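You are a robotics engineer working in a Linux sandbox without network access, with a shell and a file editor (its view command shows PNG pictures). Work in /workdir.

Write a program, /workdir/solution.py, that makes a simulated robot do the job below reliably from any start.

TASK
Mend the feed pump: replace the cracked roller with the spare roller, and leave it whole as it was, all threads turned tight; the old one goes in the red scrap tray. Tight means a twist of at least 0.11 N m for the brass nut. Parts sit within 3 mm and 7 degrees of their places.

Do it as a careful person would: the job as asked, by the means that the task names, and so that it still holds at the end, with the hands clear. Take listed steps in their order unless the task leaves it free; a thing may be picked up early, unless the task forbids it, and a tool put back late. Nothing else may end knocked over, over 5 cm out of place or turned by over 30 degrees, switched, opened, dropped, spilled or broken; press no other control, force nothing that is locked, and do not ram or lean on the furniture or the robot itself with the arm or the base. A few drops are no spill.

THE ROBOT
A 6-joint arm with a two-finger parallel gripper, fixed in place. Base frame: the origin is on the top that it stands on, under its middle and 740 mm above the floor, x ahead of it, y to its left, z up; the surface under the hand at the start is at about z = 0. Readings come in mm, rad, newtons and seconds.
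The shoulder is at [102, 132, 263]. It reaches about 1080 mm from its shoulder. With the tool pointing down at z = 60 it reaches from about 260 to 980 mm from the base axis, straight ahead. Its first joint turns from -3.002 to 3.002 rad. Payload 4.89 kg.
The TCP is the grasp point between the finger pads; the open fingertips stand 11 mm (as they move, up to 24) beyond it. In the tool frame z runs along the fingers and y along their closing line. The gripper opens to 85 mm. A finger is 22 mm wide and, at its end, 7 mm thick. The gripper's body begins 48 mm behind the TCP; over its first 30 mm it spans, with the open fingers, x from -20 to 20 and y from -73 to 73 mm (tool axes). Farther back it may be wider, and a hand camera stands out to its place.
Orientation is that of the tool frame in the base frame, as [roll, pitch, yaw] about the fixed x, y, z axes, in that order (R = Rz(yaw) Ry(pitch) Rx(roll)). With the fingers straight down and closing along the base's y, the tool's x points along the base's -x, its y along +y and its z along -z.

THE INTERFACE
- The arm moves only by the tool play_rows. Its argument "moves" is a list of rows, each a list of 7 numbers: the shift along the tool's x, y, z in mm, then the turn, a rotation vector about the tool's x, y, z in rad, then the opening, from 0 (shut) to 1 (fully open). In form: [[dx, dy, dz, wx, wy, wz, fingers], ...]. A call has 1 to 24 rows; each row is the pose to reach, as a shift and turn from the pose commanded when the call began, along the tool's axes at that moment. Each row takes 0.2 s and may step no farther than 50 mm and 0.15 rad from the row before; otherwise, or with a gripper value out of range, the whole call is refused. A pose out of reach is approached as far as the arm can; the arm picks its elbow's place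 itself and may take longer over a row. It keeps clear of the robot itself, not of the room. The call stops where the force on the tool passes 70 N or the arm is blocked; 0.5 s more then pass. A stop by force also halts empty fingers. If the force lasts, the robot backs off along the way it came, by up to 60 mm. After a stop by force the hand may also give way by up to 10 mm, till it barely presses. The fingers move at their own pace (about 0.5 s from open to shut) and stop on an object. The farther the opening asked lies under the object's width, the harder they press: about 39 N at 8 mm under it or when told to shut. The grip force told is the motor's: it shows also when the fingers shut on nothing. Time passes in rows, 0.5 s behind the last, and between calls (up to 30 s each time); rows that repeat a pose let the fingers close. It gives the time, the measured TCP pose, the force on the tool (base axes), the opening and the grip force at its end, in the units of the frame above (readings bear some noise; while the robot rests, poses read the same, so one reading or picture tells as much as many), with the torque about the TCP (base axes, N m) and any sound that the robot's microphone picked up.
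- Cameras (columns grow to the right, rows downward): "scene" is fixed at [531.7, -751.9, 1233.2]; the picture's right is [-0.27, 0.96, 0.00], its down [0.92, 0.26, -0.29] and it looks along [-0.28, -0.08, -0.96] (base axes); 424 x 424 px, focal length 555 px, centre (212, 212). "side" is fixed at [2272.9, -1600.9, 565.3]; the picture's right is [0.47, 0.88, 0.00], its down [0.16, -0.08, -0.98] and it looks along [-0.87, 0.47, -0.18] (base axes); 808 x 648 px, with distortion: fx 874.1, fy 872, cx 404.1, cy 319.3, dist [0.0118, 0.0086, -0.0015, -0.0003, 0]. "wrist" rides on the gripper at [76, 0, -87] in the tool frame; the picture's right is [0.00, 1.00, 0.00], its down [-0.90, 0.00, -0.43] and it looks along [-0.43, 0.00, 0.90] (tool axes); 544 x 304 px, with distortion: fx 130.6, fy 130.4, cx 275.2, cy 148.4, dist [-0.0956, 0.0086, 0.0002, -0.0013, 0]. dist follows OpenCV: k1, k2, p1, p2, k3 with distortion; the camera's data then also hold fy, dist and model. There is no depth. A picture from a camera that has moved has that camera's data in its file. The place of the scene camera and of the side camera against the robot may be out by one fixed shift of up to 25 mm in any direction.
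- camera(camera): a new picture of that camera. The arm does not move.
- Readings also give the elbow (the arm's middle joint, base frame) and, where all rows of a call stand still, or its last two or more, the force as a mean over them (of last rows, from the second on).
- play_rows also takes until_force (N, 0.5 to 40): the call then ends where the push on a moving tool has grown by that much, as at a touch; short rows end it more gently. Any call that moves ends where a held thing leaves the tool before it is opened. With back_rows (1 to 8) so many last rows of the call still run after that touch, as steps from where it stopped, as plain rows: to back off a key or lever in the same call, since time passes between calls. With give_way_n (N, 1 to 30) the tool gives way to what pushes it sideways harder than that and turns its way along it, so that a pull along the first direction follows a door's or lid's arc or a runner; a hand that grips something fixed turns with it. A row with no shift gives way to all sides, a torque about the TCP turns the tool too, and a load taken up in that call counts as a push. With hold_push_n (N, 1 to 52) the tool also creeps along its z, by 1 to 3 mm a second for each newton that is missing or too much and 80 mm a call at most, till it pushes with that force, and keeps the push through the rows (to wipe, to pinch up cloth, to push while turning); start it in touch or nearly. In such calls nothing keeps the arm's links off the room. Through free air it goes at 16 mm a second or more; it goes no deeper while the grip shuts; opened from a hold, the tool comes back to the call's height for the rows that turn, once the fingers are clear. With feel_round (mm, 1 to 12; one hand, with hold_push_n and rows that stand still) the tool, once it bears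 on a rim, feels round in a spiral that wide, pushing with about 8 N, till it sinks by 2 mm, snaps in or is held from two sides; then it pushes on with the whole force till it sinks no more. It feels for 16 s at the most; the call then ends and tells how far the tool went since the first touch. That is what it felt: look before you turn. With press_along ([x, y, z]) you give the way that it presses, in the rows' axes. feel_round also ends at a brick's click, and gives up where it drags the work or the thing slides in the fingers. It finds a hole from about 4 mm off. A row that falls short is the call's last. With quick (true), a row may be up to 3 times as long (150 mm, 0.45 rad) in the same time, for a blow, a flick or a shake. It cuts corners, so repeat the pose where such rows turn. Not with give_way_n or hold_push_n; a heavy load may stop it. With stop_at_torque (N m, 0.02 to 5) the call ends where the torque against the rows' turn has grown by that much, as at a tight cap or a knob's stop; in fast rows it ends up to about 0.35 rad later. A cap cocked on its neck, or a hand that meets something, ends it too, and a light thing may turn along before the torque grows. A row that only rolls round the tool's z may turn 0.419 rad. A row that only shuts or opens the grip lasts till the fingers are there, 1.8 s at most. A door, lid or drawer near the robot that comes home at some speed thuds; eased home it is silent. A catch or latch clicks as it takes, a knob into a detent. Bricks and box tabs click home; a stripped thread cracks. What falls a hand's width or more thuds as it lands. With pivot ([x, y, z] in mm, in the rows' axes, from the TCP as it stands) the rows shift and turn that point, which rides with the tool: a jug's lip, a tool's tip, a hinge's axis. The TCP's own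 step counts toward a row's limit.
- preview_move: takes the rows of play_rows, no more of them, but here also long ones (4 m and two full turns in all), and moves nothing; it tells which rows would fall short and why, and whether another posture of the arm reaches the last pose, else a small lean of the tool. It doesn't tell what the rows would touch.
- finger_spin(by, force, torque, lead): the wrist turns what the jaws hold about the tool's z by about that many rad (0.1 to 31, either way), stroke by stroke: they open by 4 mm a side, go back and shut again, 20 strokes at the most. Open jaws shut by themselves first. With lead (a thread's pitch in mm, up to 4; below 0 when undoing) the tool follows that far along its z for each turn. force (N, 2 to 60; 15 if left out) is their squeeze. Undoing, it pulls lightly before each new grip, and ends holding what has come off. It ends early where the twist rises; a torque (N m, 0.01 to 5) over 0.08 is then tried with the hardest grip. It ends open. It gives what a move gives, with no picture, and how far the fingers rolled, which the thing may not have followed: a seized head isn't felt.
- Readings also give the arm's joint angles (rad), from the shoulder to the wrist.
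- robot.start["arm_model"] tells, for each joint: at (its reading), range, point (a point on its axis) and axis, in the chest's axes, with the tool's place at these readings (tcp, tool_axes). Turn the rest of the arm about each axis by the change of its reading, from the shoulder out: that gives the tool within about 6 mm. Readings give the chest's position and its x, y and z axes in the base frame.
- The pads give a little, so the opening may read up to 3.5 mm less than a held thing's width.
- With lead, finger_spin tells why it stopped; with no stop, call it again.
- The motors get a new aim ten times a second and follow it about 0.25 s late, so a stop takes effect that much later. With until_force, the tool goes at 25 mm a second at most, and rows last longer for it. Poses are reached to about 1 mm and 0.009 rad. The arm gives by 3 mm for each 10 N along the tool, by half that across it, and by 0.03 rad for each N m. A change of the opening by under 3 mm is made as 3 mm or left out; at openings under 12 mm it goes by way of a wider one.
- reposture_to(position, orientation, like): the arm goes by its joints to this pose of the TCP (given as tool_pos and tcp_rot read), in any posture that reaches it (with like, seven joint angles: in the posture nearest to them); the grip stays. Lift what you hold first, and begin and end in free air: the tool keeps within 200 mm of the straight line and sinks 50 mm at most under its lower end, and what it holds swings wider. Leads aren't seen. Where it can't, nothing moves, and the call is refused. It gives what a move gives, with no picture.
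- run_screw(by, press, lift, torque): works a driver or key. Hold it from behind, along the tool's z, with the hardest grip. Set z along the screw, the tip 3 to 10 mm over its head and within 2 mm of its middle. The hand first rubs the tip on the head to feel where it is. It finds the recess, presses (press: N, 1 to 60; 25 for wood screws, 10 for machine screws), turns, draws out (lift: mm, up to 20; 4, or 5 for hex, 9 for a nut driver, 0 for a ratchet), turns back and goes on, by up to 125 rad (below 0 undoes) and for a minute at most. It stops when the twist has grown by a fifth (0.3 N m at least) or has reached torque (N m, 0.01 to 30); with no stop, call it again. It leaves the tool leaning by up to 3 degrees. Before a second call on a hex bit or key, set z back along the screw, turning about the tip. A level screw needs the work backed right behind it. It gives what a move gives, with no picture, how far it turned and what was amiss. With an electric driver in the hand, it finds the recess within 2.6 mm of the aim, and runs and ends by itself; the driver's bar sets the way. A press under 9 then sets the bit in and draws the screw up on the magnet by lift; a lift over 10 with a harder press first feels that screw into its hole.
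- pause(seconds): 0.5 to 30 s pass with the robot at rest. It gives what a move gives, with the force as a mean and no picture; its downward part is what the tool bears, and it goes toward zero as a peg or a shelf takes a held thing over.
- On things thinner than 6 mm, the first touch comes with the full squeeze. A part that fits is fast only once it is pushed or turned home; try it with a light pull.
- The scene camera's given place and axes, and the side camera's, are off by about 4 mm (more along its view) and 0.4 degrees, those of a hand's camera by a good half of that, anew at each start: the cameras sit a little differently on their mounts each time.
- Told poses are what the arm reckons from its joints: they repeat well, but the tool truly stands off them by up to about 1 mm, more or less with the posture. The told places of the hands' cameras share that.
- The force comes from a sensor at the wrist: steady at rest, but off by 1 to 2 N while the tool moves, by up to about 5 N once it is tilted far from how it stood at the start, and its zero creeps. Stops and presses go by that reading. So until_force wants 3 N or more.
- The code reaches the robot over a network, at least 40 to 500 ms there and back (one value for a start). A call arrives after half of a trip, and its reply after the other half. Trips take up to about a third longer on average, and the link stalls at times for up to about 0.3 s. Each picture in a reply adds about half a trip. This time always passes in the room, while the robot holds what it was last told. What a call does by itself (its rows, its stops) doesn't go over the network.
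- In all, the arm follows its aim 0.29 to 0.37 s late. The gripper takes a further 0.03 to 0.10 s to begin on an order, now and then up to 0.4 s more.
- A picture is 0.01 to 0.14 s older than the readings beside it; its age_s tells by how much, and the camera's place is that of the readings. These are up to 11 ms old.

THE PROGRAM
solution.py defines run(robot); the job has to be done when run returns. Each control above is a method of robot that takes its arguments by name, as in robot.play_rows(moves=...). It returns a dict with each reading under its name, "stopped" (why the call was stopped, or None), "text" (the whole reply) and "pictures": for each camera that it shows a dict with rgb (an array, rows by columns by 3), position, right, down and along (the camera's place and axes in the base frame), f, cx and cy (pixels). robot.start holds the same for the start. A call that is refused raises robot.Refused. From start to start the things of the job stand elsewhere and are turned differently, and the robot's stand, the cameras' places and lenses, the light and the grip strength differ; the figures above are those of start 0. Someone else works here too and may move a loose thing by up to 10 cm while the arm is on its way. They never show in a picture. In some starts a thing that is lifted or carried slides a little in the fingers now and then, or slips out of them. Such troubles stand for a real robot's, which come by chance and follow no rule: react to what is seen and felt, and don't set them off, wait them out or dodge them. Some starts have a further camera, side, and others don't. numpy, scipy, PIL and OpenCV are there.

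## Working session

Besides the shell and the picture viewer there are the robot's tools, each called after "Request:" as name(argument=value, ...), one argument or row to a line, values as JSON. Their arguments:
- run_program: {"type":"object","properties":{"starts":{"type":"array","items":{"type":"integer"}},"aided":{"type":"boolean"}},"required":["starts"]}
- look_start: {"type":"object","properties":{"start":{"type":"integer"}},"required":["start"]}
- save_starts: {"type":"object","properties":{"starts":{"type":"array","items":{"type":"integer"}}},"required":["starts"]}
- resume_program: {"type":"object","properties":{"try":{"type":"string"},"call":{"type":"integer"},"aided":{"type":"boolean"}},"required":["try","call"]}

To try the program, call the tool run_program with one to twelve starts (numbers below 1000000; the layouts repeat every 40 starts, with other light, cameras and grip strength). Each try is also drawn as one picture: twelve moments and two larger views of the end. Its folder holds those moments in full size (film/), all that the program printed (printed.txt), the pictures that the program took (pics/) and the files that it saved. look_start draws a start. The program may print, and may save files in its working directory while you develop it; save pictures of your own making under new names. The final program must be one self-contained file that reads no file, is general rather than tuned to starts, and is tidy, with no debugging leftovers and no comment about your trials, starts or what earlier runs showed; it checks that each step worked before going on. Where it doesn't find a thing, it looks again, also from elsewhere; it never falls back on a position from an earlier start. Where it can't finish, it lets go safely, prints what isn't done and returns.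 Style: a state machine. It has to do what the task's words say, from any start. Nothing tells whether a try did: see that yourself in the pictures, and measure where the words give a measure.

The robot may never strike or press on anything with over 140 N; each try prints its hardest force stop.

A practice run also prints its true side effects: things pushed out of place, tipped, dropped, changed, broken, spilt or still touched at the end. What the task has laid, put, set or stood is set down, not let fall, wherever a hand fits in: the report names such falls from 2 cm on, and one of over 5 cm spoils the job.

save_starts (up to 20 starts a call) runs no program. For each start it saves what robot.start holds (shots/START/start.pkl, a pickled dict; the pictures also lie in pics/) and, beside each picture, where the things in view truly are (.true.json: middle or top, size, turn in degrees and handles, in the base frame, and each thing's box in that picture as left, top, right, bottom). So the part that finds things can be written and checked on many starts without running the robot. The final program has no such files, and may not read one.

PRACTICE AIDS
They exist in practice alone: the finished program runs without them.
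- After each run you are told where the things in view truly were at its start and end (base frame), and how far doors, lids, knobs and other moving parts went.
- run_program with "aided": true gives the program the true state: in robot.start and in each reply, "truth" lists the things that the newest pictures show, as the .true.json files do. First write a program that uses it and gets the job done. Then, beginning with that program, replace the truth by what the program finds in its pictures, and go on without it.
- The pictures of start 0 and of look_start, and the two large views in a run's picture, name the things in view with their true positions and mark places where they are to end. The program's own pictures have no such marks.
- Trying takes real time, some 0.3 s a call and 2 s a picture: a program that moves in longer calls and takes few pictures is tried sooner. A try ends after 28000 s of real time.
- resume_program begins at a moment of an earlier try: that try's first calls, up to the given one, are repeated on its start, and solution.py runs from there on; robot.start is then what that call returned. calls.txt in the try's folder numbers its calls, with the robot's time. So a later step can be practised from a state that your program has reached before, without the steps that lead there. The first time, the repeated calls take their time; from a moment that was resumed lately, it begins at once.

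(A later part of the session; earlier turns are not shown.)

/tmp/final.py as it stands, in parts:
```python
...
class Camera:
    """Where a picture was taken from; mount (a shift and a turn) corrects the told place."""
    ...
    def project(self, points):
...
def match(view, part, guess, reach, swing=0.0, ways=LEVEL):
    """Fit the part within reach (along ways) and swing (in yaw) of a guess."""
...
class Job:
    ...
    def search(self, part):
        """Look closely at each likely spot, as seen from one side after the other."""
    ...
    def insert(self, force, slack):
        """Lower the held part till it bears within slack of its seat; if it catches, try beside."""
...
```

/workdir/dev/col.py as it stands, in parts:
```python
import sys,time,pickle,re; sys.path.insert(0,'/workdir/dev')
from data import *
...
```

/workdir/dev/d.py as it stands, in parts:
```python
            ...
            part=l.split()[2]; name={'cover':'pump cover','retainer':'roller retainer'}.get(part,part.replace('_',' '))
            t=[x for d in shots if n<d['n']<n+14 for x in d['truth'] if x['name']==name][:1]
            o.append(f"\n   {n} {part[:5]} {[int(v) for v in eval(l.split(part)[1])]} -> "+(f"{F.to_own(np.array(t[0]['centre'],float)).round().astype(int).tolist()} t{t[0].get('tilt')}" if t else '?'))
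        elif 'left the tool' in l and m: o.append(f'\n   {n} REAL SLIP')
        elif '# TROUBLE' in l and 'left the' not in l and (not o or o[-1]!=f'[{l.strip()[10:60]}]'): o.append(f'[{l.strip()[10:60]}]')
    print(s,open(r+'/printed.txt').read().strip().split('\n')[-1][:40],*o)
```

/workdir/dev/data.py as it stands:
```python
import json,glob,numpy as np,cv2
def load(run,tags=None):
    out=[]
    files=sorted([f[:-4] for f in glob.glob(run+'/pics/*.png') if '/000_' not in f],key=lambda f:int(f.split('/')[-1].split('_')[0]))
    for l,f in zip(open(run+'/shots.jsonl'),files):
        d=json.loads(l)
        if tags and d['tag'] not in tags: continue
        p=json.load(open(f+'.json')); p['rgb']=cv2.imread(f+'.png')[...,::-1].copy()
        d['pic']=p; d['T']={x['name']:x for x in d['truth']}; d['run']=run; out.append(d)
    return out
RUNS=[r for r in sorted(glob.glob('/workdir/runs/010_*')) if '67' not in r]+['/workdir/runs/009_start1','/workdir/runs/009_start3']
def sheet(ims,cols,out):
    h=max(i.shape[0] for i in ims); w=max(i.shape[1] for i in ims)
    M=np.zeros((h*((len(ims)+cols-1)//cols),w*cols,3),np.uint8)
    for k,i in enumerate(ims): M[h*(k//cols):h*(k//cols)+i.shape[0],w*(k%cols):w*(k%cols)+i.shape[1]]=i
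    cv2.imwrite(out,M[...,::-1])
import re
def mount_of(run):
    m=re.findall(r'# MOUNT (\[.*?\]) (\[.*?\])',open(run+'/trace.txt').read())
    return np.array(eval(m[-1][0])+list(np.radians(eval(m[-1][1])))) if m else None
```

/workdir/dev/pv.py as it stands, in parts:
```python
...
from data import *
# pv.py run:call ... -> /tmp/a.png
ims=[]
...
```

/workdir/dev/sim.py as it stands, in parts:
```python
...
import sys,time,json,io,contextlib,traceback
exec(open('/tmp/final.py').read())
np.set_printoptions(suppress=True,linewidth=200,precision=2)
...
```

Request:
run_program(
  starts=[13,14,15,16,17,18,19,20,21,22,23,24],
  aided=true,
)

```text
start 13: the program ran to its end; ended at 470 s after 285 calls; force stops 0; side effects: fp worn was dropped, not set down; picture: runs/018_start13/film.png
truly, at the start (base frame, mm): spare roller middle [95.0, -887.0, 10.0], turned -31.0 degrees; pump roller middle [185.0, -749.0, 77.0], turned 0.0 degrees; pump roller middle [145.0, -749.0, 77.0], turned 0.0 degrees; roller retainer middle [165.0, -766.0, 95.0], turned 0.0 degrees; brass nut middle [165.0, -760.0, 110.0], turned 0.0 degrees; pump cover middle [165.0, -760.0, 98.0], turned 0.0 degrees; cracked roller middle [165.0, -783.0, 77.0], turned 0.0 degrees; red scrap tray inside top [435.0, -765.0, 4.0], turned 0.0 degrees; thumb nut middle [397.0, -200.0, 8.0], turned 180.0 degrees
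truly, at the end (base frame, mm): spare roller middle [95.0, -887.0, 10.0], turned -31.0 degrees; pump roller middle [185.0, -748.0, 77.0], turned 0.0 degrees; pump roller middle [145.0, -749.0, 77.0], turned 0.0 degrees; roller retainer middle [21.0, -844.0, 8.0], turned -1.0 degrees; brass nut middle [-61.0, -776.0, 11.0], turned 90.0 degrees; pump cover middle [-139.0, -796.0, 43.0], turned 0.0 degrees; cracked roller middle [419.0, -826.0, 9.0], turned -179.0 degrees; red scrap tray inside top [434.0, -758.0, 4.0], turned -1.0 degrees; scrap tray middle [434.0, -758.0, 11.0], turned -1.0 degrees; feed pump middle [165.0, -766.0, 57.0], turned 0.0 degrees; fermenter leaflet middle [330.0, -564.0, 133.0], turned 180.0 degrees; rotor leaflet middle [696.0, -620.0, 133.0], turned 90.0 degrees
Could not unscrew the brass nut: the arm stopped on its way (the held thing left the tool)
Could not put the cracked roller in the scrap tray: the arm stopped on its way (the held thing left the tool)
Could not put the cracked roller in the scrap tray: the arm stopped on its way (the held thing left the tool)
Could not put the cracked roller in the scrap tray: the fingers met something on their way to the cracked roller
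Could not put the cracked roller in the scrap tray: the fingers met something on their way to the cracked roller
Could not put the cracked roller in the scrap tray: the fingers met something on their way to the cracked roller
Could not put the cracked roller in the scrap tray: the fingers met something on their way to the cracked roller
Could not put the cracked roller in the scrap tray: the fingers met something on their way to the cracked roller
Could not put the cracked roller in the scrap tray: the cracked roller is no longer where it was seen
Could not put the cracked roller in the scrap tray: the cracked roller is no longer where it was seen
Not done: put the cracked roller in the scrap tray; fit the spare roller; put the retainer back; screw the brass nut on tight; press the cover home; take the hand clear

start 14: the program ran to its end; ended at 502 s after 266 calls; force stops 0; side effects: none; picture: runs/018_start14/film.png
truly, at the start (base frame, mm): spare roller middle [345.0, -754.0, 10.0], turned -70.0 degrees; pump roller middle [185.0, -749.0, 77.0], turned 0.0 degrees; pump roller middle [145.0, -749.0, 77.0], turned 0.0 degrees; roller retainer middle [165.0, -766.0, 95.0], turned 0.0 degrees; brass nut middle [165.0, -760.0, 110.0], turned 0.0 degrees; pump cover middle [165.0, -760.0, 98.0], turned 0.0 degrees; cracked roller middle [165.0, -783.0, 77.0], turned 0.0 degrees; red scrap tray inside top [435.0, -765.0, 4.0], turned 0.0 degrees; pump leaflet middle [-131.0, -588.0, 133.0], turned -1.0 degrees; air sparger middle [26.0, -415.0, 71.0], turned 180.0 degrees; acidity probe middle [-21.0, -414.0, 61.0], turned 180.0 degrees; oxygen probe middle [-69.0, -414.0, 61.0], turned 180.0 degrees; harvest tube middle [3.0, -366.0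, 63.0], turned -180.0 degrees; temperature probe middle [-117.0, -414.0, 61.0], turned 180.0 degrees; stirrer shaft middle [-45.0, -366.0, 72.0], turned -180.0 degrees; feed pump middle [165.0, -766.0, 57.0], turned 0.0 degrees
truly, at the end (base frame, mm): spare roller middle [345.0, -754.0, 10.0], turned -70.0 degrees; pump roller middle [185.0, -749.0, 77.0], turned 0.0 degrees; pump roller middle [145.0, -749.0, 77.0], turned 0.0 degrees; roller retainer middle [0.0, -836.0, 8.0], turned 93.0 degrees; brass nut middle [146.0, -777.0, 78.0], turned 93.0 degrees; pump cover middle [-138.0, -797.0, 43.0], turned 0.0 degrees; cracked roller middle [165.0, -783.0, 77.0], turned 3.0 degrees; red scrap tray inside top [435.0, -765.0, 4.0], turned 0.0 degrees; feed pump middle [165.0, -766.0, 57.0], turned 0.0 degrees; fermenter leaflet middle [330.0, -564.0, 133.0], turned 180.0 degrees; scrap tray middle [435.0, -765.0, 11.0], turned 0.0 degrees; pump leaflet middle [-131.0, -588.0, 133.0], turned -1.0 degrees; air sparger middle [26.0, -415.0, 71.0], turned 180.0 degrees; acidity probe middle [-21.0, -414.0, 61.0], turned 180.0 degrees
Could not unscrew the brass nut: the arm stopped on its way (the held thing left the tool)
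Could not lift the retainer off: the arm stopped on its way (the held thing left the tool)
Could not put the cracked roller in the scrap tray: the fingers met something on their way to the cracked roller
Could not put the cracked roller in the scrap tray: the fingers met something on their way to the cracked roller
Could not put the cracked roller in the scrap tray: the fingers met something on their way to the cracked roller
Could not put the cracked roller in the scrap tray: the fingers met something on their way to the cracked roller
Could not put the cracked roller in the scrap tray: the fingers met something on their way to the cracked roller
Could not put the cracked roller in the scrap tray: the fingers met something on their way to the cracked roller
Could not put the cracked roller in the scrap tray: the fingers met something on their way to the cracked roller
Could not put the cracked roller in the scrap tray: the fingers met something on their way to the cracked roller
Could not put the cracked roller in the scrap tray: the fingers met something on their way to the cracked roller
Not done: put the cracked roller in the scrap tray; fit the spare roller; put the retainer back; screw the brass nut on tight; press the cover home; take the hand clear

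start 15: the program ran to its end; ended at 720 s after 457 calls; force stops 1, the hardest at 70 N; side effects: none; picture: runs/018_start15/film.png
truly, at the start (base frame, mm): spare roller middle [871.0, -112.0, 10.0], turned 121.0 degrees; pump roller middle [699.0, -165.0, 77.0], turned 90.0 degrees; pump roller middle [699.0, -205.0, 77.0], turned 90.0 degrees; roller retainer middle [716.0, -185.0, 95.0], turned 90.0 degrees; brass nut middle [710.0, -185.0, 110.0], turned 90.0 degrees; pump cover middle [710.0, -185.0, 98.0], turned 90.0 degrees; cracked roller middle [733.0, -185.0, 77.0], turned 90.0 degrees; red scrap tray inside top [715.0, 85.0, 4.0], turned 90.0 degrees; temperature probe middle [364.0, -467.0, 61.0], turned -90.0 degrees; oxygen probe middle [364.0, -419.0, 61.0], turned -90.0 degrees; stirrer shaft middle [316.0, -395.0, 72.0], turned -90.0 degrees; exhaust condenser middle [316.0, -443.0, 54.0], turned -90.0 degrees; air sparger middle [365.0, -324.0, 71.0], turned -90.0 degrees; harvest tube middle [316.0, -347.0, 63.0], turned -90.0 degrees; acidity probe middle [364.0, -371.0, 61.0], turned -90.0 degrees; pump leaflet middle [548.0, -486.0, 133.0], turned 90.0 degrees
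truly, at the end (base frame, mm): spare roller middle [733.0, -185.0, 77.0], turned 145.0 degrees; pump roller middle [699.0, -165.0, 77.0], turned 90.0 degrees; pump roller middle [699.0, -205.0, 77.0], turned 90.0 degrees; roller retainer middle [708.0, -190.0, 95.0], turned -30.0 degrees; brass nut middle [710.0, -185.0, 110.0], turned 28.0 degrees; pump cover middle [710.0, -185.0, 98.0], turned 90.0 degrees; cracked roller middle [726.0, 73.0, 14.0], turned 90.0 degrees; red scrap tray inside top [715.0, 85.0, 4.0], turned 90.0 degrees; feed pump middle [716.0, -185.0, 57.0], turned 90.0 degrees; fermenter leaflet middle [505.0, -19.0, 133.0], turned -91.0 degrees; scrap tray middle [715.0, 85.0, 11.0], turned 90.0 degrees; pump leaflet middle [548.0, -486.0, 133.0], turned 90.0 degrees
Could not unscrew the brass nut: the arm stopped on its way (the held thing left the tool)
Could not lift the retainer off: the arm stopped on its way (the held thing left the tool)
Could not fit the spare roller: the arm stopped on its way (the held thing left the tool)
Could not fit the spare roller: the arm stopped on its way (the held thing left the tool)
Could not fit the spare roller: the arm stopped on its way (the held thing left the tool)
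Could not put the retainer back: the arm stopped on its way (the held thing left the tool)
Could not put the retainer back: the arm stopped on its way (the held thing left the tool)
Could not put the retainer back: the fingers did not close on the retainer
The pump is mended.

start 16: the program ran to its end; ended at 605 s after 409 calls; force stops 0; side effects: none; picture: runs/018_start16/film.png
truly, at the start (base frame, mm): spare roller middle [828.0, -1.0, 10.0], turned -59.0 degrees; pump roller middle [748.0, 185.0, 77.0], turned 90.0 degrees; roller retainer middle [766.0, 165.0, 95.0], turned 90.0 degrees; brass nut middle [760.0, 165.0, 110.0], turned 90.0 degrees; pump cover middle [760.0, 165.0, 98.0], turned 90.0 degrees; cracked roller middle [783.0, 165.0, 77.0], turned 90.0 degrees; red scrap tray inside top [765.0, 435.0, 4.0], turned 90.0 degrees; thumb nut middle [200.0, 397.0, 8.0], turned -90.0 degrees; head plate middle [345.0, 465.0, 16.0], turned -90.0 degrees; fermenter leaflet middle [564.0, 330.0, 133.0], turned -90.0 degrees; fermenter vessel middle [300.0, 155.0, 68.0], turned -90.0 degrees; impeller middle [172.0, 215.0, 9.0], turned -90.0 degrees; spacer sleeve middle [165.0, 150.0, 10.0], turned -90.0 degrees; air sparger middle [415.0, 26.0, 71.0], turned -90.0 degrees; harvest tube middle [366.0, 3.0, 63.0], turned -90.0 degrees
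truly, at the end (base frame, mm): spare roller middle [783.0, 166.0, 77.0], turned 8.0 degrees; pump roller middle [748.0, 185.0, 77.0], turned 90.0 degrees; pump roller middle [748.0, 146.0, 77.0], turned 90.0 degrees; roller retainer middle [837.0, 279.0, 8.0], turned -37.0 degrees; brass nut middle [917.0, 241.0, 7.0], turned 17.0 degrees; pump cover middle [791.0, -156.0, 43.0], turned 90.0 degrees; cracked roller middle [778.0, 424.0, 14.0], turned 91.0 degrees; red scrap tray inside top [765.0, 435.0, 4.0], turned 90.0 degrees; feed pump middle [766.0, 165.0, 57.0], turned 90.0 degrees; scrap tray middle [765.0, 435.0, 11.0], turned 90.0 degrees; fermenter leaflet middle [564.0, 330.0, 133.0], turned -90.0 degrees
Could not unscrew the brass nut: the arm stopped on its way (the held thing left the tool)
Could not lift the retainer off: the arm stopped on its way (the held thing left the tool)
Could not lift the retainer off: the arm stopped on its way (the held thing left the tool)
Could not fit the spare roller: the arm stopped on its way (the held thing left the tool)
Could not fit the spare roller: the arm stopped on its way (the held thing left the tool)
Could not fit the spare roller: the arm stopped on its way (the held thing left the tool)
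Could not put the retainer back: the fingers met something on their way to the retainer
Could not put the retainer back: the fingers met something on their way to the retainer
Could not put the retainer back: the retainer is no longer where it was seen
Could not put the retainer back: the fingers met something on their way to the retainer
Could not put the retainer back: the fingers met something on their way to the retainer
Could not put the retainer back: the retainer is no longer where it was seen
Could not put the retainer back: the fingers met something on their way to the retainer
Could not put the retainer back: the retainer is no longer where it was seen
Could not put the retainer back: the fingers met something on their way to the retainer
Not done: put the retainer back; screw the brass nut on tight; press the cover home; take the hand clear

start 17: the program ran to its end; ended at 387 s after 238 calls; force stops 0; side effects: fp nut on the floor; picture: runs/018_start17/film.png
truly, at the start (base frame, mm): spare roller middle [223.0, -761.0, 10.0], turned -35.0 degrees; pump roller middle [135.0, -749.0, 77.0], turned 0.0 degrees; pump roller middle [95.0, -749.0, 77.0], turned 0.0 degrees; roller retainer middle [115.0, -766.0, 95.0], turned 0.0 degrees; brass nut middle [115.0, -760.0, 110.0], turned 0.0 degrees; pump cover middle [115.0, -760.0, 98.0], turned 0.0 degrees; cracked roller middle [115.0, -783.0, 77.0], turned 0.0 degrees; red scrap tray inside top [385.0, -765.0, 4.0], turned 0.0 degrees; pump leaflet middle [-168.0, -576.0, 133.0], turned 1.0 degrees; air sparger middle [-24.0, -415.0, 71.0], turned 180.0 degrees; acidity probe middle [-71.0, -414.0, 61.0], turned 180.0 degrees; oxygen probe middle [-119.0, -414.0, 61.0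], turned 180.0 degrees; harvest tube middle [-47.0, -366.0, 63.0], turned -180.0 degrees; temperature probe middle [-167.0, -414.0, 61.0], turned 180.0 degrees; feed pump middle [115.0, -766.0, 57.0], turned 0.0 degrees; stirrer shaft middle [-95.0, -366.0, 72.0], turned -180.0 degrees
truly, at the end (base frame, mm): spare roller middle [223.0, -761.0, 10.0], turned -35.0 degrees; pump roller middle [135.0, -748.0, 77.0], turned 0.0 degrees; pump roller middle [95.0, -748.0, 77.0], turned 0.0 degrees; roller retainer middle [115.0, -766.0, 95.0], turned 1.0 degrees; brass nut middle [-257.0, -1032.0, -733.0], turned 61.0 degrees; pump cover middle [-186.0, -795.0, 43.0], turned 0.0 degrees; cracked roller middle [115.0, -783.0, 77.0], turned 1.0 degrees; red scrap tray inside top [385.0, -765.0, 4.0], turned 0.0 degrees; feed pump middle [115.0, -766.0, 57.0], turned 0.0 degrees; scrap tray middle [385.0, -765.0, 11.0], turned 0.0 degrees; fermenter leaflet middle [280.0, -564.0, 133.0], turned 180.0 degrees; pump leaflet middle [-168.0, -576.0, 133.0], turned 1.0 degrees
Could not unscrew the brass nut: the arm stopped on its way (the held thing left the tool)
Could not free the hand and look round again: the brass nut is not to be seen
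Could not free the hand and look round again: the brass nut is not to be seen
Could not free the hand and look round again: the brass nut is not to be seen
Could not free the hand and look round again: the brass nut is not to be seen
Could not free the hand and look round again: the brass nut is not to be seen
Could not free the hand and look round again: the brass nut is not to be seen
Could not free the hand and look round again: the brass nut is not to be seen
Could not free the hand and look round again: the brass nut is not to be seen
Not done: unscrew the brass nut; lift the retainer off; put the cracked roller in the scrap tray; fit the spare roller; put the retainer back; screw the brass nut on tight; press the cover home; take the hand clear

start 18: the program ran to its end; ended at 610 s after 310 calls; force stops 0; side effects: none; picture: runs/018_start18/film.png
truly, at the start (base frame, mm): spare roller middle [72.0, -873.0, 10.0], turned -15.0 degrees; pump roller middle [185.0, -749.0, 77.0], turned 0.0 degrees; pump roller middle [145.0, -749.0, 77.0], turned 0.0 degrees; roller retainer middle [165.0, -766.0, 95.0], turned 0.0 degrees; brass nut middle [165.0, -760.0, 110.0], turned 0.0 degrees; pump cover middle [165.0, -760.0, 98.0], turned 0.0 degrees; cracked roller middle [165.0, -783.0, 77.0], turned 0.0 degrees; red scrap tray inside top [435.0, -765.0, 4.0], turned 0.0 degrees; pump leaflet middle [-114.0, -560.0, 133.0], turned -3.0 degrees; feed pump middle [165.0, -766.0, 57.0], turned 0.0 degrees; oxygen probe middle [-69.0, -414.0, 61.0], turned 180.0 degrees; air sparger middle [26.0, -415.0, 71.0], turned 180.0 degrees; acidity probe middle [-21.0, -414.0, 61.0], turned 180.0 degrees
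truly, at the end (base frame, mm): spare roller middle [-11.0, -840.0, 9.0], turned 83.0 degrees; pump roller middle [184.0, -748.0, 77.0], turned 0.0 degrees; pump roller middle [145.0, -748.0, 77.0], turned 0.0 degrees; roller retainer middle [189.0, -856.0, 8.0], turned 19.0 degrees; brass nut middle [22.0, -796.0, 7.0], turned 76.0 degrees; pump cover middle [-138.0, -794.0, 43.0], turned 0.0 degrees; cracked roller middle [424.0, -781.0, 14.0], turned 78.0 degrees; red scrap tray inside top [435.0, -765.0, 4.0], turned 0.0 degrees; feed pump middle [165.0, -766.0, 57.0], turned 0.0 degrees; pump leaflet middle [-114.0, -560.0, 133.0], turned -3.0 degrees; air sparger middle [26.0, -415.0, 71.0], turned 180.0 degrees; acidity probe middle [-21.0, -414.0, 61.0], turned 180.0 degrees; oxygen probe middle [-69.0, -414.0, 61.0], turned 180.0 degrees; fermenter leaflet middle [330.0, -564.0, 133.0], turned 180.0 degrees; scrap tray middle [435.0, -765.0, 11.0], turned 0.0 degrees
Could not lift the retainer off: the arm stopped on its way (the held thing left the tool)
Could not lift the retainer off: the arm stopped on its way (the held thing left the tool)
Could not lift the retainer off: the arm stopped on its way (the held thing left the tool)
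Could not put the cracked roller in the scrap tray: the arm stopped on its way (the held thing left the tool)
Could not put the cracked roller in the scrap tray: the arm stopped on its way (the held thing left the tool)
Could not fit the spare roller: the arm stopped on its way (the held thing left the tool)
Could not fit the spare roller: there is no room for the arm
Could not free the hand and look round again: there is no room for the arm
Could not free the hand and look round again: there is no room for the arm
Could not free the hand and look round again: there is no room for the arm
Could not free the hand and look round again: there is no room for the arm
Could not free the hand and look round again: there is no room for the arm
Could not free the hand and look round again: there is no room for the arm
Could not free the hand and look round again: there is no room for the arm
Not done: fit the spare roller; put the retainer back; screw the brass nut on tight; press the cover home; take the hand clear

start 19: the program ran to its end; ended at 440 s after 268 calls; force stops 0; side effects: none; picture: runs/018_start19/film.png
truly, at the start (base frame, mm): spare roller middle [248.0, -780.0, 10.0], turned -24.0 degrees; pump roller middle [135.0, -749.0, 77.0], turned 0.0 degrees; pump roller middle [95.0, -749.0, 77.0], turned 0.0 degrees; roller retainer middle [115.0, -766.0, 95.0], turned 0.0 degrees; brass nut middle [115.0, -760.0, 110.0], turned 0.0 degrees; pump cover middle [115.0, -760.0, 98.0], turned 0.0 degrees; cracked roller middle [115.0, -783.0, 77.0], turned 0.0 degrees; red scrap tray inside top [385.0, -765.0, 4.0], turned 0.0 degrees; fermenter leaflet middle [280.0, -564.0, 133.0], turned 180.0 degrees; head plate middle [415.0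, -345.0, 16.0], turned 180.0 degrees; thumb nut middle [347.0, -200.0, 8.0], turned 180.0 degrees; fermenter vessel middle [105.0, -300.0, 68.0], turned -180.0 degrees; rotor leaflet middle [646.0, -620.0, 133.0], turned 90.0 degrees; impeller middle [165.0, -172.0, 9.0], turned 180.0 degrees
truly, at the end (base frame, mm): spare roller middle [248.0, -780.0, 10.0], turned -24.0 degrees; pump roller middle [135.0, -748.0, 77.0], turned 0.0 degrees; pump roller middle [95.0, -748.0, 77.0], turned 0.0 degrees; roller retainer middle [26.0, -796.0, 8.0], turned 55.0 degrees; brass nut middle [95.0, -770.0, 74.0], turned 79.0 degrees; pump cover middle [-184.0, -799.0, 43.0], turned 0.0 degrees; cracked roller middle [115.0, -783.0, 77.0], turned 0.0 degrees; red scrap tray inside top [385.0, -765.0, 4.0], turned 0.0 degrees; feed pump middle [115.0, -766.0, 57.0], turned 0.0 degrees; fermenter leaflet middle [280.0, -564.0, 133.0], turned 180.0 degrees; scrap tray middle [385.0, -765.0, 11.0], turned 0.0 degrees; pump leaflet middle [-180.0, -626.0, 133.0], turned 0.0 degrees; air sparger middle [-24.0, -415.0, 71.0], turned 180.0 degrees; acidity probe middle [-71.0, -414.0, 61.0], turned 180.0 degrees
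Could not unscrew the brass nut: the arm stopped on its way (the held thing left the tool)
Could not lift the retainer off: the arm stopped on its way (the held thing left the tool)
Could not put the cracked roller in the scrap tray: the fingers met something on their way to the cracked roller
Could not put the cracked roller in the scrap tray: the fingers met something on their way to the cracked roller
Could not put the cracked roller in the scrap tray: the fingers met something on their way to the cracked roller
Could not put the cracked roller in the scrap tray: the fingers met something on their way to the cracked roller
Could not put the cracked roller in the scrap tray: the fingers met something on their way to the cracked roller
Could not put the cracked roller in the scrap tray: the fingers met something on their way to the cracked roller
Could not put the cracked roller in the scrap tray: the fingers met something on their way to the cracked roller
Could not put the cracked roller in the scrap tray: the fingers met something on their way to the cracked roller
Could not put the cracked roller in the scrap tray: the fingers met something on their way to the cracked roller
Not done: put the cracked roller in the scrap tray; fit the spare roller; put the retainer back; screw the brass nut on tight; press the cover home; take the hand clear

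start 20: the program ran to its end; ended at 349 s after 241 calls; force stops 0; side effects: fp worn was dropped, not set down; picture: runs/018_start20/film.png
truly, at the start (base frame, mm): spare roller middle [388.0, -715.0, 10.0], turned 100.0 degrees; pump roller middle [235.0, -749.0, 77.0], turned 0.0 degrees; pump roller middle [195.0, -749.0, 77.0], turned 0.0 degrees; roller retainer middle [215.0, -766.0, 95.0], turned 0.0 degrees; brass nut middle [215.0, -760.0, 110.0], turned 0.0 degrees; pump cover middle [215.0, -760.0, 98.0], turned 0.0 degrees; cracked roller middle [215.0, -783.0, 77.0], turned 0.0 degrees; red scrap tray inside top [485.0, -765.0, 4.0], turned 0.0 degrees; fermenter leaflet middle [380.0, -564.0, 133.0], turned 180.0 degrees; air sparger middle [76.0, -415.0, 71.0], turned 180.0 degrees; fermenter vessel middle [205.0, -300.0, 68.0], turned -180.0 degrees; harvest tube middle [53.0, -366.0, 63.0], turned -180.0 degrees; acidity probe middle [29.0, -414.0, 61.0], turned 180.0 degrees; stirrer shaft middle [5.0, -366.0, 72.0], turned -180.0 degrees; oxygen probe middle [-19.0, -414.0, 61.0], turned 180.0 degrees; head plate middle [515.0, -345.0, 16.0], turned 180.0 degrees
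truly, at the end (base frame, mm): spare roller middle [388.0, -715.0, 10.0], turned 100.0 degrees; pump roller middle [235.0, -749.0, 77.0], turned 0.0 degrees; pump roller middle [195.0, -748.0, 77.0], turned 0.0 degrees; roller retainer middle [159.0, -965.0, 8.0], turned 0.0 degrees; brass nut middle [73.0, -795.0, 7.0], turned 84.0 degrees; pump cover middle [-87.0, -794.0, 43.0], turned 0.0 degrees; cracked roller middle [430.0, -904.0, 10.0], turned -159.0 degrees; red scrap tray inside top [485.0, -765.0, 4.0], turned 0.0 degrees; scrap tray middle [485.0, -765.0, 11.0], turned 0.0 degrees; feed pump middle [215.0, -766.0, 57.0], turned 0.0 degrees; fermenter leaflet middle [380.0, -564.0, 133.0], turned 180.0 degrees; rotor leaflet middle [746.0, -620.0, 133.0], turned 90.0 degrees
Could not lift the retainer off: the arm stopped on its way (the held thing left the tool)
Could not free the hand and look round again: the retainer is not to be seen
Could not put the cracked roller in the scrap tray: the arm stopped on its way (the held thing left the tool)
Could not put the cracked roller in the scrap tray: there is no room for the arm
Could not put the cracked roller in the scrap tray: there is no room for the arm
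Could not put the cracked roller in the scrap tray: there is no room for the arm
Could not put the cracked roller in the scrap tray: there is no room for the arm
Could not put the cracked roller in the scrap tray: there is no room for the arm
Could not put the cracked roller in the scrap tray: there is no room for the arm
Could not put the cracked roller in the scrap tray: there is no room for the arm
Could not put the cracked roller in the scrap tray: there is no room for the arm
Not done: put the cracked roller in the scrap tray; fit the spare roller; put the retainer back; screw the brass nut on tight; press the cover home; take the hand clear

start 21: the program ran to its end; ended at 486 s after 282 calls; force stops 0; side effects: none; picture: runs/018_start21/film.png
truly, at the start (base frame, mm): spare roller middle [122.0, -872.0, 10.0], turned -130.0 degrees; pump roller middle [235.0, -749.0, 77.0], turned 0.0 degrees; pump roller middle [195.0, -749.0, 77.0], turned 0.0 degrees; roller retainer middle [215.0, -766.0, 95.0], turned 0.0 degrees; brass nut middle [215.0, -760.0, 110.0], turned 0.0 degrees; pump cover middle [215.0, -760.0, 98.0], turned 0.0 degrees; cracked roller middle [215.0, -783.0, 77.0], turned 0.0 degrees; red scrap tray inside top [485.0, -765.0, 4.0], turned 0.0 degrees; pump leaflet middle [-79.0, -579.0, 133.0], turned -1.0 degrees; air sparger middle [76.0, -415.0, 71.0], turned 180.0 degrees; acidity probe middle [29.0, -414.0, 61.0], turned 180.0 degrees; oxygen probe middle [-19.0, -414.0, 61.0], turned 180.0 degrees; harvest tube middle [53.0, -366.0, 63.0], turned -180.0 degrees; stirrer shaft middle [5.0, -366.0, 72.0], turned -180.0 degrees; feed pump middle [215.0, -766.0, 57.0], turned 0.0 degrees; exhaust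 condenser middle [-43.0, -366.0, 54.0], turned -180.0 degrees
truly, at the end (base frame, mm): spare roller middle [215.0, -783.0, 77.0], turned -131.0 degrees; pump roller middle [235.0, -748.0, 77.0], turned 0.0 degrees; pump roller middle [195.0, -748.0, 77.0], turned 0.0 degrees; roller retainer middle [68.0, -817.0, 8.0], turned -84.0 degrees; brass nut middle [109.0, -794.0, 7.0], turned 76.0 degrees; pump cover middle [-88.0, -797.0, 43.0], turned 0.0 degrees; cracked roller middle [474.0, -781.0, 14.0], turned 0.0 degrees; red scrap tray inside top [485.0, -765.0, 4.0], turned 0.0 degrees; feed pump middle [215.0, -766.0, 57.0], turned 0.0 degrees; pump leaflet middle [-79.0, -579.0, 133.0], turned -1.0 degrees; air sparger middle [76.0, -415.0, 71.0], turned 180.0 degrees; acidity probe middle [29.0, -414.0, 61.0], turned 180.0 degrees; fermenter leaflet middle [380.0, -564.0, 133.0], turned 180.0 degrees; oxygen probe middle [-19.0, -414.0, 61.0], turned 180.0 degrees; scrap tray middle [485.0, -765.0, 11.0], turned 0.0 degrees; probe holder middle [5.0, -390.0, 18.0], turned -180.0 degrees
Could not unscrew the brass nut: the arm stopped on its way (the held thing left the tool)
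Could not lift the retainer off: the arm stopped on its way (the held thing left the tool)
Could not put the retainer back: the retainer is no longer where it was seen
Could not put the retainer back: the retainer is no longer where it was seen
Could not put the retainer back: the retainer is no longer where it was seen
Could not put the retainer back: the fingers met something on their way to the retainer
Could not put the retainer back: the retainer is no longer where it was seen
Could not put the retainer back: the retainer is no longer where it was seen
Could not put the retainer back: the retainer is no longer where it was seen
Could not put the retainer back: the retainer is no longer where it was seen
Could not put the retainer back: the retainer is no longer where it was seen
Not done: put the retainer back; screw the brass nut on tight; press the cover home; take the hand clear

start 22: the program ran to its end; ended at 635 s after 444 calls; force stops 0; side effects: none; picture: runs/018_start22/film.png
truly, at the start (base frame, mm): spare roller middle [338.0, -760.0, 10.0], turned 176.0 degrees; pump roller middle [185.0, -749.0, 77.0], turned 0.0 degrees; pump roller middle [145.0, -749.0, 77.0], turned 0.0 degrees; roller retainer middle [165.0, -766.0, 95.0], turned 0.0 degrees; brass nut middle [165.0, -760.0, 110.0], turned 0.0 degrees; pump cover middle [165.0, -760.0, 98.0], turned 0.0 degrees; cracked roller middle [165.0, -783.0, 77.0], turned 0.0 degrees; red scrap tray inside top [435.0, -765.0, 4.0], turned 0.0 degrees; thumb nut middle [397.0, -200.0, 8.0], turned 180.0 degrees; head plate middle [465.0, -345.0, 16.0], turned 180.0 degrees; impeller middle [215.0, -172.0, 9.0], turned 180.0 degrees; fermenter vessel middle [155.0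, -300.0, 68.0], turned -180.0 degrees; fermenter leaflet middle [330.0, -564.0, 133.0], turned 180.0 degrees; spacer sleeve middle [150.0, -165.0, 10.0], turned 180.0 degrees; impeller middle [85.0, -172.0, 9.0], turned 180.0 degrees; air sparger middle [26.0, -415.0, 71.0], turned 180.0 degrees
truly, at the end (base frame, mm): 
Could not unscrew the brass nut: the arm stopped on its way (the held thing left the tool)
Could not lift the retainer off: the arm stopped on its way (the held thing left the tool)
Could not lift the retainer off: the arm stopped on its way (the held thing left the tool)
Could not lift the retainer off: the arm stopped on its way (the held thing left the tool)
Could not put the cracked roller in the scrap tray: the arm stopped on its way (the held thing left the tool)
Could not put the cracked roller in the scrap tray: the arm stopped on its way (the held thing left the tool)
Could not fit the spare roller: the arm stopped on its way (the held thing left the tool)
Could not fit the spare roller: the arm stopped on its way (the held thing left the tool)
Could not put the retainer back: the fingers met something on their way to the retainer
Could not put the retainer back: the fingers met something on their way to the retainer
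Could not put the retainer back: the fingers met something on their way to the retainer
Could not put the retainer back: the fingers met something on their way to the retainer
Could not put the retainer back: the fingers met something on their way to the retainer
Could not put the retainer back: the fingers met something on their way to the retainer
Could not put the retainer back: the fingers met something on their way to the retainer
Could not put the retainer back: the fingers met something on their way to the retainer
Could not put the retainer back: the fingers met something on their way to the retainer
Not done: put the retainer back; screw the brass nut on tight; press the cover home; take the hand clear

start 23: the program ran to its end; ended at 718 s after 417 calls; force stops 0; side effects: none; picture: runs/018_start23/film.png
truly, at the start (base frame, mm): spare roller middle [80.0, -733.0, 10.0], turned 81.0 degrees; pump roller middle [285.0, -698.0, 77.0], turned 0.0 degrees; pump roller middle [245.0, -698.0, 77.0], turned 0.0 degrees; roller retainer middle [265.0, -715.0, 95.0], turned 0.0 degrees; brass nut middle [265.0, -710.0, 110.0], turned 0.0 degrees; pump cover middle [265.0, -710.0, 98.0], turned 0.0 degrees; cracked roller middle [265.0, -733.0, 77.0], turned 0.0 degrees; red scrap tray inside top [535.0, -715.0, 4.0], turned 0.0 degrees; fermenter leaflet middle [430.0, -513.0, 133.0], turned 180.0 degrees; air sparger middle [126.0, -365.0, 71.0], turned 180.0 degrees; fermenter vessel middle [255.0, -250.0, 68.0], turned -180.0 degrees; head plate middle [565.0, -295.0, 16.0], turned 180.0 degrees; harvest tube middle [103.0, -316.0, 63.0], turned -180.0 degrees; acidity probe middle [79.0, -364.0, 61.0], turned 180.0 degrees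; feed pump middle [265.0, -716.0, 57.0], turned 0.0 degrees
truly, at the end (base frame, mm): spare roller middle [265.0, -733.0, 77.0], turned 78.0 degrees; pump roller middle [285.0, -698.0, 77.0], turned 2.0 degrees; pump roller middle [246.0, -698.0, 77.0], turned 0.0 degrees; roller retainer middle [265.0, -716.0, 95.0], turned 0.0 degrees; brass nut middle [265.0, -710.0, 110.0], turned 31.0 degrees; pump cover middle [265.0, -710.0, 98.0], turned -1.0 degrees; cracked roller middle [524.0, -734.0, 14.0], turned 0.0 degrees; red scrap tray inside top [535.0, -715.0, 4.0], turned 0.0 degrees; feed pump middle [265.0, -716.0, 57.0], turned 0.0 degrees; fermenter leaflet middle [430.0, -513.0, 133.0], turned 180.0 degrees; scrap tray middle [535.0, -715.0, 11.0], turned 0.0 degrees; pump leaflet middle [-27.0, -541.0, 133.0], turned 1.0 degrees
Could not unscrew the brass nut: the arm stopped on its way (the held thing left the tool)
Could not lift the retainer off: the arm stopped on its way (the held thing left the tool)
Could not put the cracked roller in the scrap tray: the arm stopped on its way (the held thing left the tool)
Could not fit the spare roller: the arm stopped on its way (the held thing left the tool)
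Could not screw the brass nut on tight: the arm stopped on its way (the held thing left the tool)
Could not screw the brass nut on tight: the arm stopped on its way (the held thing left the tool)
The pump is mended.

start 24: the program ran to its end; ended at 513 s after 310 calls; force stops 0; side effects: none; picture: runs/018_start24/film.png
truly, at the start (base frame, mm): spare roller middle [140.0, -883.0, 10.0], turned 149.0 degrees; pump roller middle [185.0, -749.0, 77.0], turned 0.0 degrees; pump roller middle [145.0, -749.0, 77.0], turned 0.0 degrees; roller retainer middle [165.0, -766.0, 95.0], turned 0.0 degrees; brass nut middle [165.0, -760.0, 110.0], turned 0.0 degrees; pump cover middle [165.0, -760.0, 98.0], turned 0.0 degrees; cracked roller middle [165.0, -783.0, 77.0], turned 0.0 degrees; red scrap tray inside top [435.0, -765.0, 4.0], turned 0.0 degrees; thumb nut middle [397.0, -200.0, 8.0], turned 180.0 degrees; head plate middle [465.0, -345.0, 16.0], turned 180.0 degrees; fermenter vessel middle [155.0, -300.0, 68.0], turned -180.0 degrees; impeller middle [215.0, -172.0, 9.0], turned 180.0 degrees; fermenter leaflet middle [330.0, -564.0, 133.0], turned 180.0 degrees; spacer sleeve middle [150.0, -165.0, 10.0], turned 180.0 degrees; air sparger middle [26.0, -415.0, 71.0], turned 180.0 degrees; harvest tube middle [3.0, -366.0, 63.0], turned -180.0 degrees
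truly, at the end (base frame, mm): spare roller middle [191.0, -1033.0, 9.0], turned 112.0 degrees; pump roller middle [184.0, -747.0, 77.0], turned 0.0 degrees; pump roller middle [144.0, -748.0, 77.0], turned -1.0 degrees; roller retainer middle [114.0, -798.0, 67.0], turned -12.0 degrees; brass nut middle [56.0, -779.0, 7.0], turned -78.0 degrees; pump cover middle [-138.0, -796.0, 43.0], turned 0.0 degrees; cracked roller middle [424.0, -780.0, 14.0], turned 0.0 degrees; red scrap tray inside top [435.0, -765.0, 4.0], turned 0.0 degrees; feed pump middle [164.0, -765.0, 57.0], turned 0.0 degrees; scrap tray middle [435.0, -765.0, 11.0], turned 0.0 degrees; fermenter leaflet middle [330.0, -564.0, 133.0], turned 180.0 degrees
Could not unscrew the brass nut: the arm stopped on its way (the held thing left the tool)
Could not unscrew the brass nut: the arm stopped on its way (the held thing left the tool)
Could not lift the retainer off: the arm stopped on its way (the held thing left the tool)
Could not fit the spare roller: the arm stopped on its way (the held thing left the tool)
Could not fit the spare roller: there is no room for the arm
Could not fit the spare roller: there is no room for the arm
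Could not fit the spare roller: there is no room for the arm
Could not fit the spare roller: there is no room for the arm
Could not fit the spare roller: there is no room for the arm
Could not fit the spare roller: there is no room for the arm
Could not fit the spare roller: there is no room for the arm
Could not fit the spare roller: there is no room for the arm
Not done: fit the spare roller; put the retainer back; screw the brass nut on tight; press the cover home; take the hand clear
```

```bash
cd /workdir; sed -i "s/if n<d\['n'\]<n+14/if n<d['n']<n+20/; s/elif 'left the tool' in l and m:/elif ('left the tool' in l) and m:/; s/(not o or o\[-1\]!=f'\[{l.strip()\[10:60\]}\]'): o.append(f'\[{l.strip()\[10:60\]}\]')/f'[{l.strip()[10:42]}]' not in o[-3:]: o.append(f'[{l.strip()[10:42]}]')/" dev/d.py; python3 dev/d.py 018
```

```text
13 Not done: put the cracked roller in the  
   108 brass [-93, -27, 73] -> [-226, -16, 11] t90 
   156 crack [104, -32, 119] -> [93, -31, 10] t180 
   179 crack [272, -49, 96] -> [254, -66, 9] t90 [the fingers met something on the] [the cracked roller is no longer ]
14 Not done: put the cracked roller in the  
   106 brass [-45, -14, 119] -> [-19, -17, 78] t88 
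   129 retai [-78, -46, 94] -> [-165, -76, 8] t0 [the fingers met something on the]
15 The pump is mended. 
   106 brass [25, -19, 142] -> [0, 0, 116] t0 
   147 retai [158, -88, 66] -> [155, -102, 8] t0 
   196 spare [46, -113, 79] -> [55, -109, 10] t0 
   219 spare [20, -58, 115] -> [23, -58, 65] t0 
   264 spare [80, -121, 65] -> [70, -112, 10] t0 
   307 retai [161, -105, 94] -> [159, -105, 8] t0 
   331 retai [120, -80, 140] -> [96, -53, 8] t0 [the fingers did not close on the]
16 Not done: put the retainer back; screw t 
   106 brass [47, -25, 119] -> [76, -157, 7] t0 
   128 retai [32, -18, 140] -> [1, -6, 95] t0 
   147 retai [125, -49, 140] -> ? 
   194 spare [-123, -103, 76] -> ? 
   220 spare [-65, -62, 122] -> ? 
   244 spare [-92, -130, 122] -> ? [the fingers met something on the] [the retainer is no longer where ]
17 Not done: unscrew the brass nut; lift th 
   106 brass [-55, -19, 119] -> [-372, -272, -733] t180 [the brass nut is not to be seen]
18 Not done: fit the spare roller; put the  
   130 retai [2, -37, 143] -> [0, -6, 95] t0 
   152 retai [2, -37, 143] -> [0, -6, 95] t0 
   171 retai [2, -38, 143] -> [24, -96, 8] t0 
   198 crack [36, -28, 148] -> [0, -23, 77] t0 
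   219 crack [70, -30, 133] -> [77, -154, 10] t0 
   263 spare [-89, -116, 100] -> [-77, -91, 9] t90 [there is no room for the arm]
19 Not done: put the cracked roller in the  
   106 brass [-47, -28, 119] -> [-20, -9, 74] t0 
   129 retai [-80, -47, 117] -> [-89, -36, 8] t0 [the fingers met something on the]
20 Not done: put the cracked roller in the  
   131 retai [-78, -95, 94] -> [-56, -205, 8] t0 [the retainer is not to be seen] 
   171 crack [69, -33, 133] -> [215, -144, 10] t180 [there is no room for the arm]
21 Not done: put the retainer back; screw t 
   106 brass [-92, -28, 73] -> [-106, -34, 7] t0 
   131 retai [-90, -81, 94] -> [-147, -57, 8] t180 [the retainer is no longer where ] [the fingers met something on the]
22 Not done: put the retainer back; screw t 
   109 brass [-112, -34, 73] -> [-112, -40, 11] t90 
   131 retai [-21, -36, 140] -> [0, -6, 95] t0 
   149 retai [-21, -36, 140] -> [0, -6, 95] t0 
   168 retai [-43, -65, 140] -> ? 
   193 crack [34, -33, 148] -> ? 
   214 crack [34, -33, 148] -> ? 
   258 spare [58, -23, 119] -> ? 
   286 spare [-31, -22, 134] -> ? [the fingers met something on the]
23 The pump is mended. 
   109 brass [-45, -27, 119] -> [-41, -47, 62] t0 
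   131 retai [-21, -19, 140] -> [0, -6, 95] t0 
   173 crack [110, -109, 122] -> [126, -12, 10] t0 
   216 spare [-29, -23, 142] -> [-126, -20, 9] t90 
   309 brass [-100, -43, 80] -> [-156, -43, 7] t0 
   332 brass [-102, -29, 73] -> [-100, -32, 7] t0
24 Not done: fit the spare roller; put the  
   108 brass [-22, -8, 142] -> [0, 0, 116] t0 
   137 brass [-69, -21, 96] -> [-109, -19, 7] t0 
   160 retai [-53, -39, 140] -> [-51, -38, 67] t17 
   206 spare [-6, -58, 115] -> [26, -273, 9] t90 [there is no room for the arm]
```

```bash
cd /workdir; python3 - <<'E'
import glob,re
for run in ('010','011','012','013','014','015','017','018'):
    o=[]
    for r in sorted(glob.glob(f'runs/{run}_*'),key=lambda r:int(r.split('start')[1])):
        try: L=open(r+'/trace.txt').read().split('\n')
        except: continue
        st='';ev=[]
        for l in L:
            if '# STATE' in l and 'recover' not in l: st=l.split()[-1]
            if re.match(r'\d+ ',l) and re.search('left|slip|slid',l): ev.append(st+':'+l.split()[0])
        o.append(r.split('start')[1]+(str(ev) if ev else ''))
    print(run,*o)
E
grep -h "left" runs/015*/trace.txt | grep -v '#' | cut -c1-250 | head -3
python3 - <<'E'
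import sys; sys.path.insert(0,'/workdir/dev')
from data import *
exec(open('/tmp/final.py').read())
ims=[]
def add(s,n,name,h=45):
    r=f'runs/018_start{s}'; D=load(r); m=mount_of(r); d=min(D,key=lambda d:abs(d['n']-n))
    u,v=(275,148-62) if name not in d['T'] else Camera(d['pic'],m).project(np.array(d['T'][name]['centre'],float))
    im=cv2.getRectSubPix(d['pic']['rgb'],(2*h,2*h),(float(u),float(v))); im=cv2.resize(im,(260,260),interpolation=cv2.INTER_CUBIC); cv2.putText(im,f"{s}:{d['n']} t{d['T'].get(name,{}).get('tilt')}",(5,15),0,0.5,(255,0,0),1); ims.append(im)
for s,n,k in ((16,158,'roller retainer'),(22,179,'roller retainer'),(21,142,'roller retainer'),(24,171,'roller retainer'),(14,116,'brass nut'),(14,150,'brass nut'),(19,150,'brass nut'),(22,119,'brass nut'),(13,118,'brass nut'),(13,190,'cracked roller'),(20,185,'cracked roller'),(24,220,'spare roller')): add(s,n,k)
sheet(ims,4,'/tmp/a.png')
E
```

```text
010 40[':187', ':215'] 42[':181', ':208'] 44[':167'] 46[':186', ':211'] 49[':183', ':211'] 50[':183', ':212'] 52[':181', ':205'] 56[':184', ':213'] 65[':180', ':208'] 67 69[':180', ':213'] 71[':180', ':204']
011 3 19
012 8 14 17 19 28 30 33 35
013 8['fit_roller:173'] 14 20 28['fit_cover:267'] 30 33['scrap_roller:147']
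014 5 6 9 11 12 14 17 35
015 100['remove_cover:38', 'remove_cover:54'] 101 102 103['scrap_roller:154'] 104['remove_cover:41'] 105 106['remove_retainer:129'] 107 108 109
017 0 2 3 4 5 6 7 9 10 11 12 101
018 13 14 15 16 17 18 19 20 21 22 23 24
38 play15  t55 p[215.5, -760.8, 169.6] F[0.1, 0.1, -0.4] Tz0.0 w0.0 J0.035 T0.00  stopped in row 9: the held thing left the tool; the commanded pose is now the measured one
54 play4  t76 p[215.1, -760.7, 230.4] F[0.0, 0.0, -0.2] Tz-0.01 w0.0 J0.028 T0.00  stopped in row 4: the held thing left the tool; the commanded pose is now the measured one
154 play7  t278 p[482.1, -748.7, 152.6] F[-1.0, -0.2, -0.8] Tz0.01 w0.0 J0.358 T0.01  stopped in row 6: the held thing left the tool; the commanded pose is now the measured one
```

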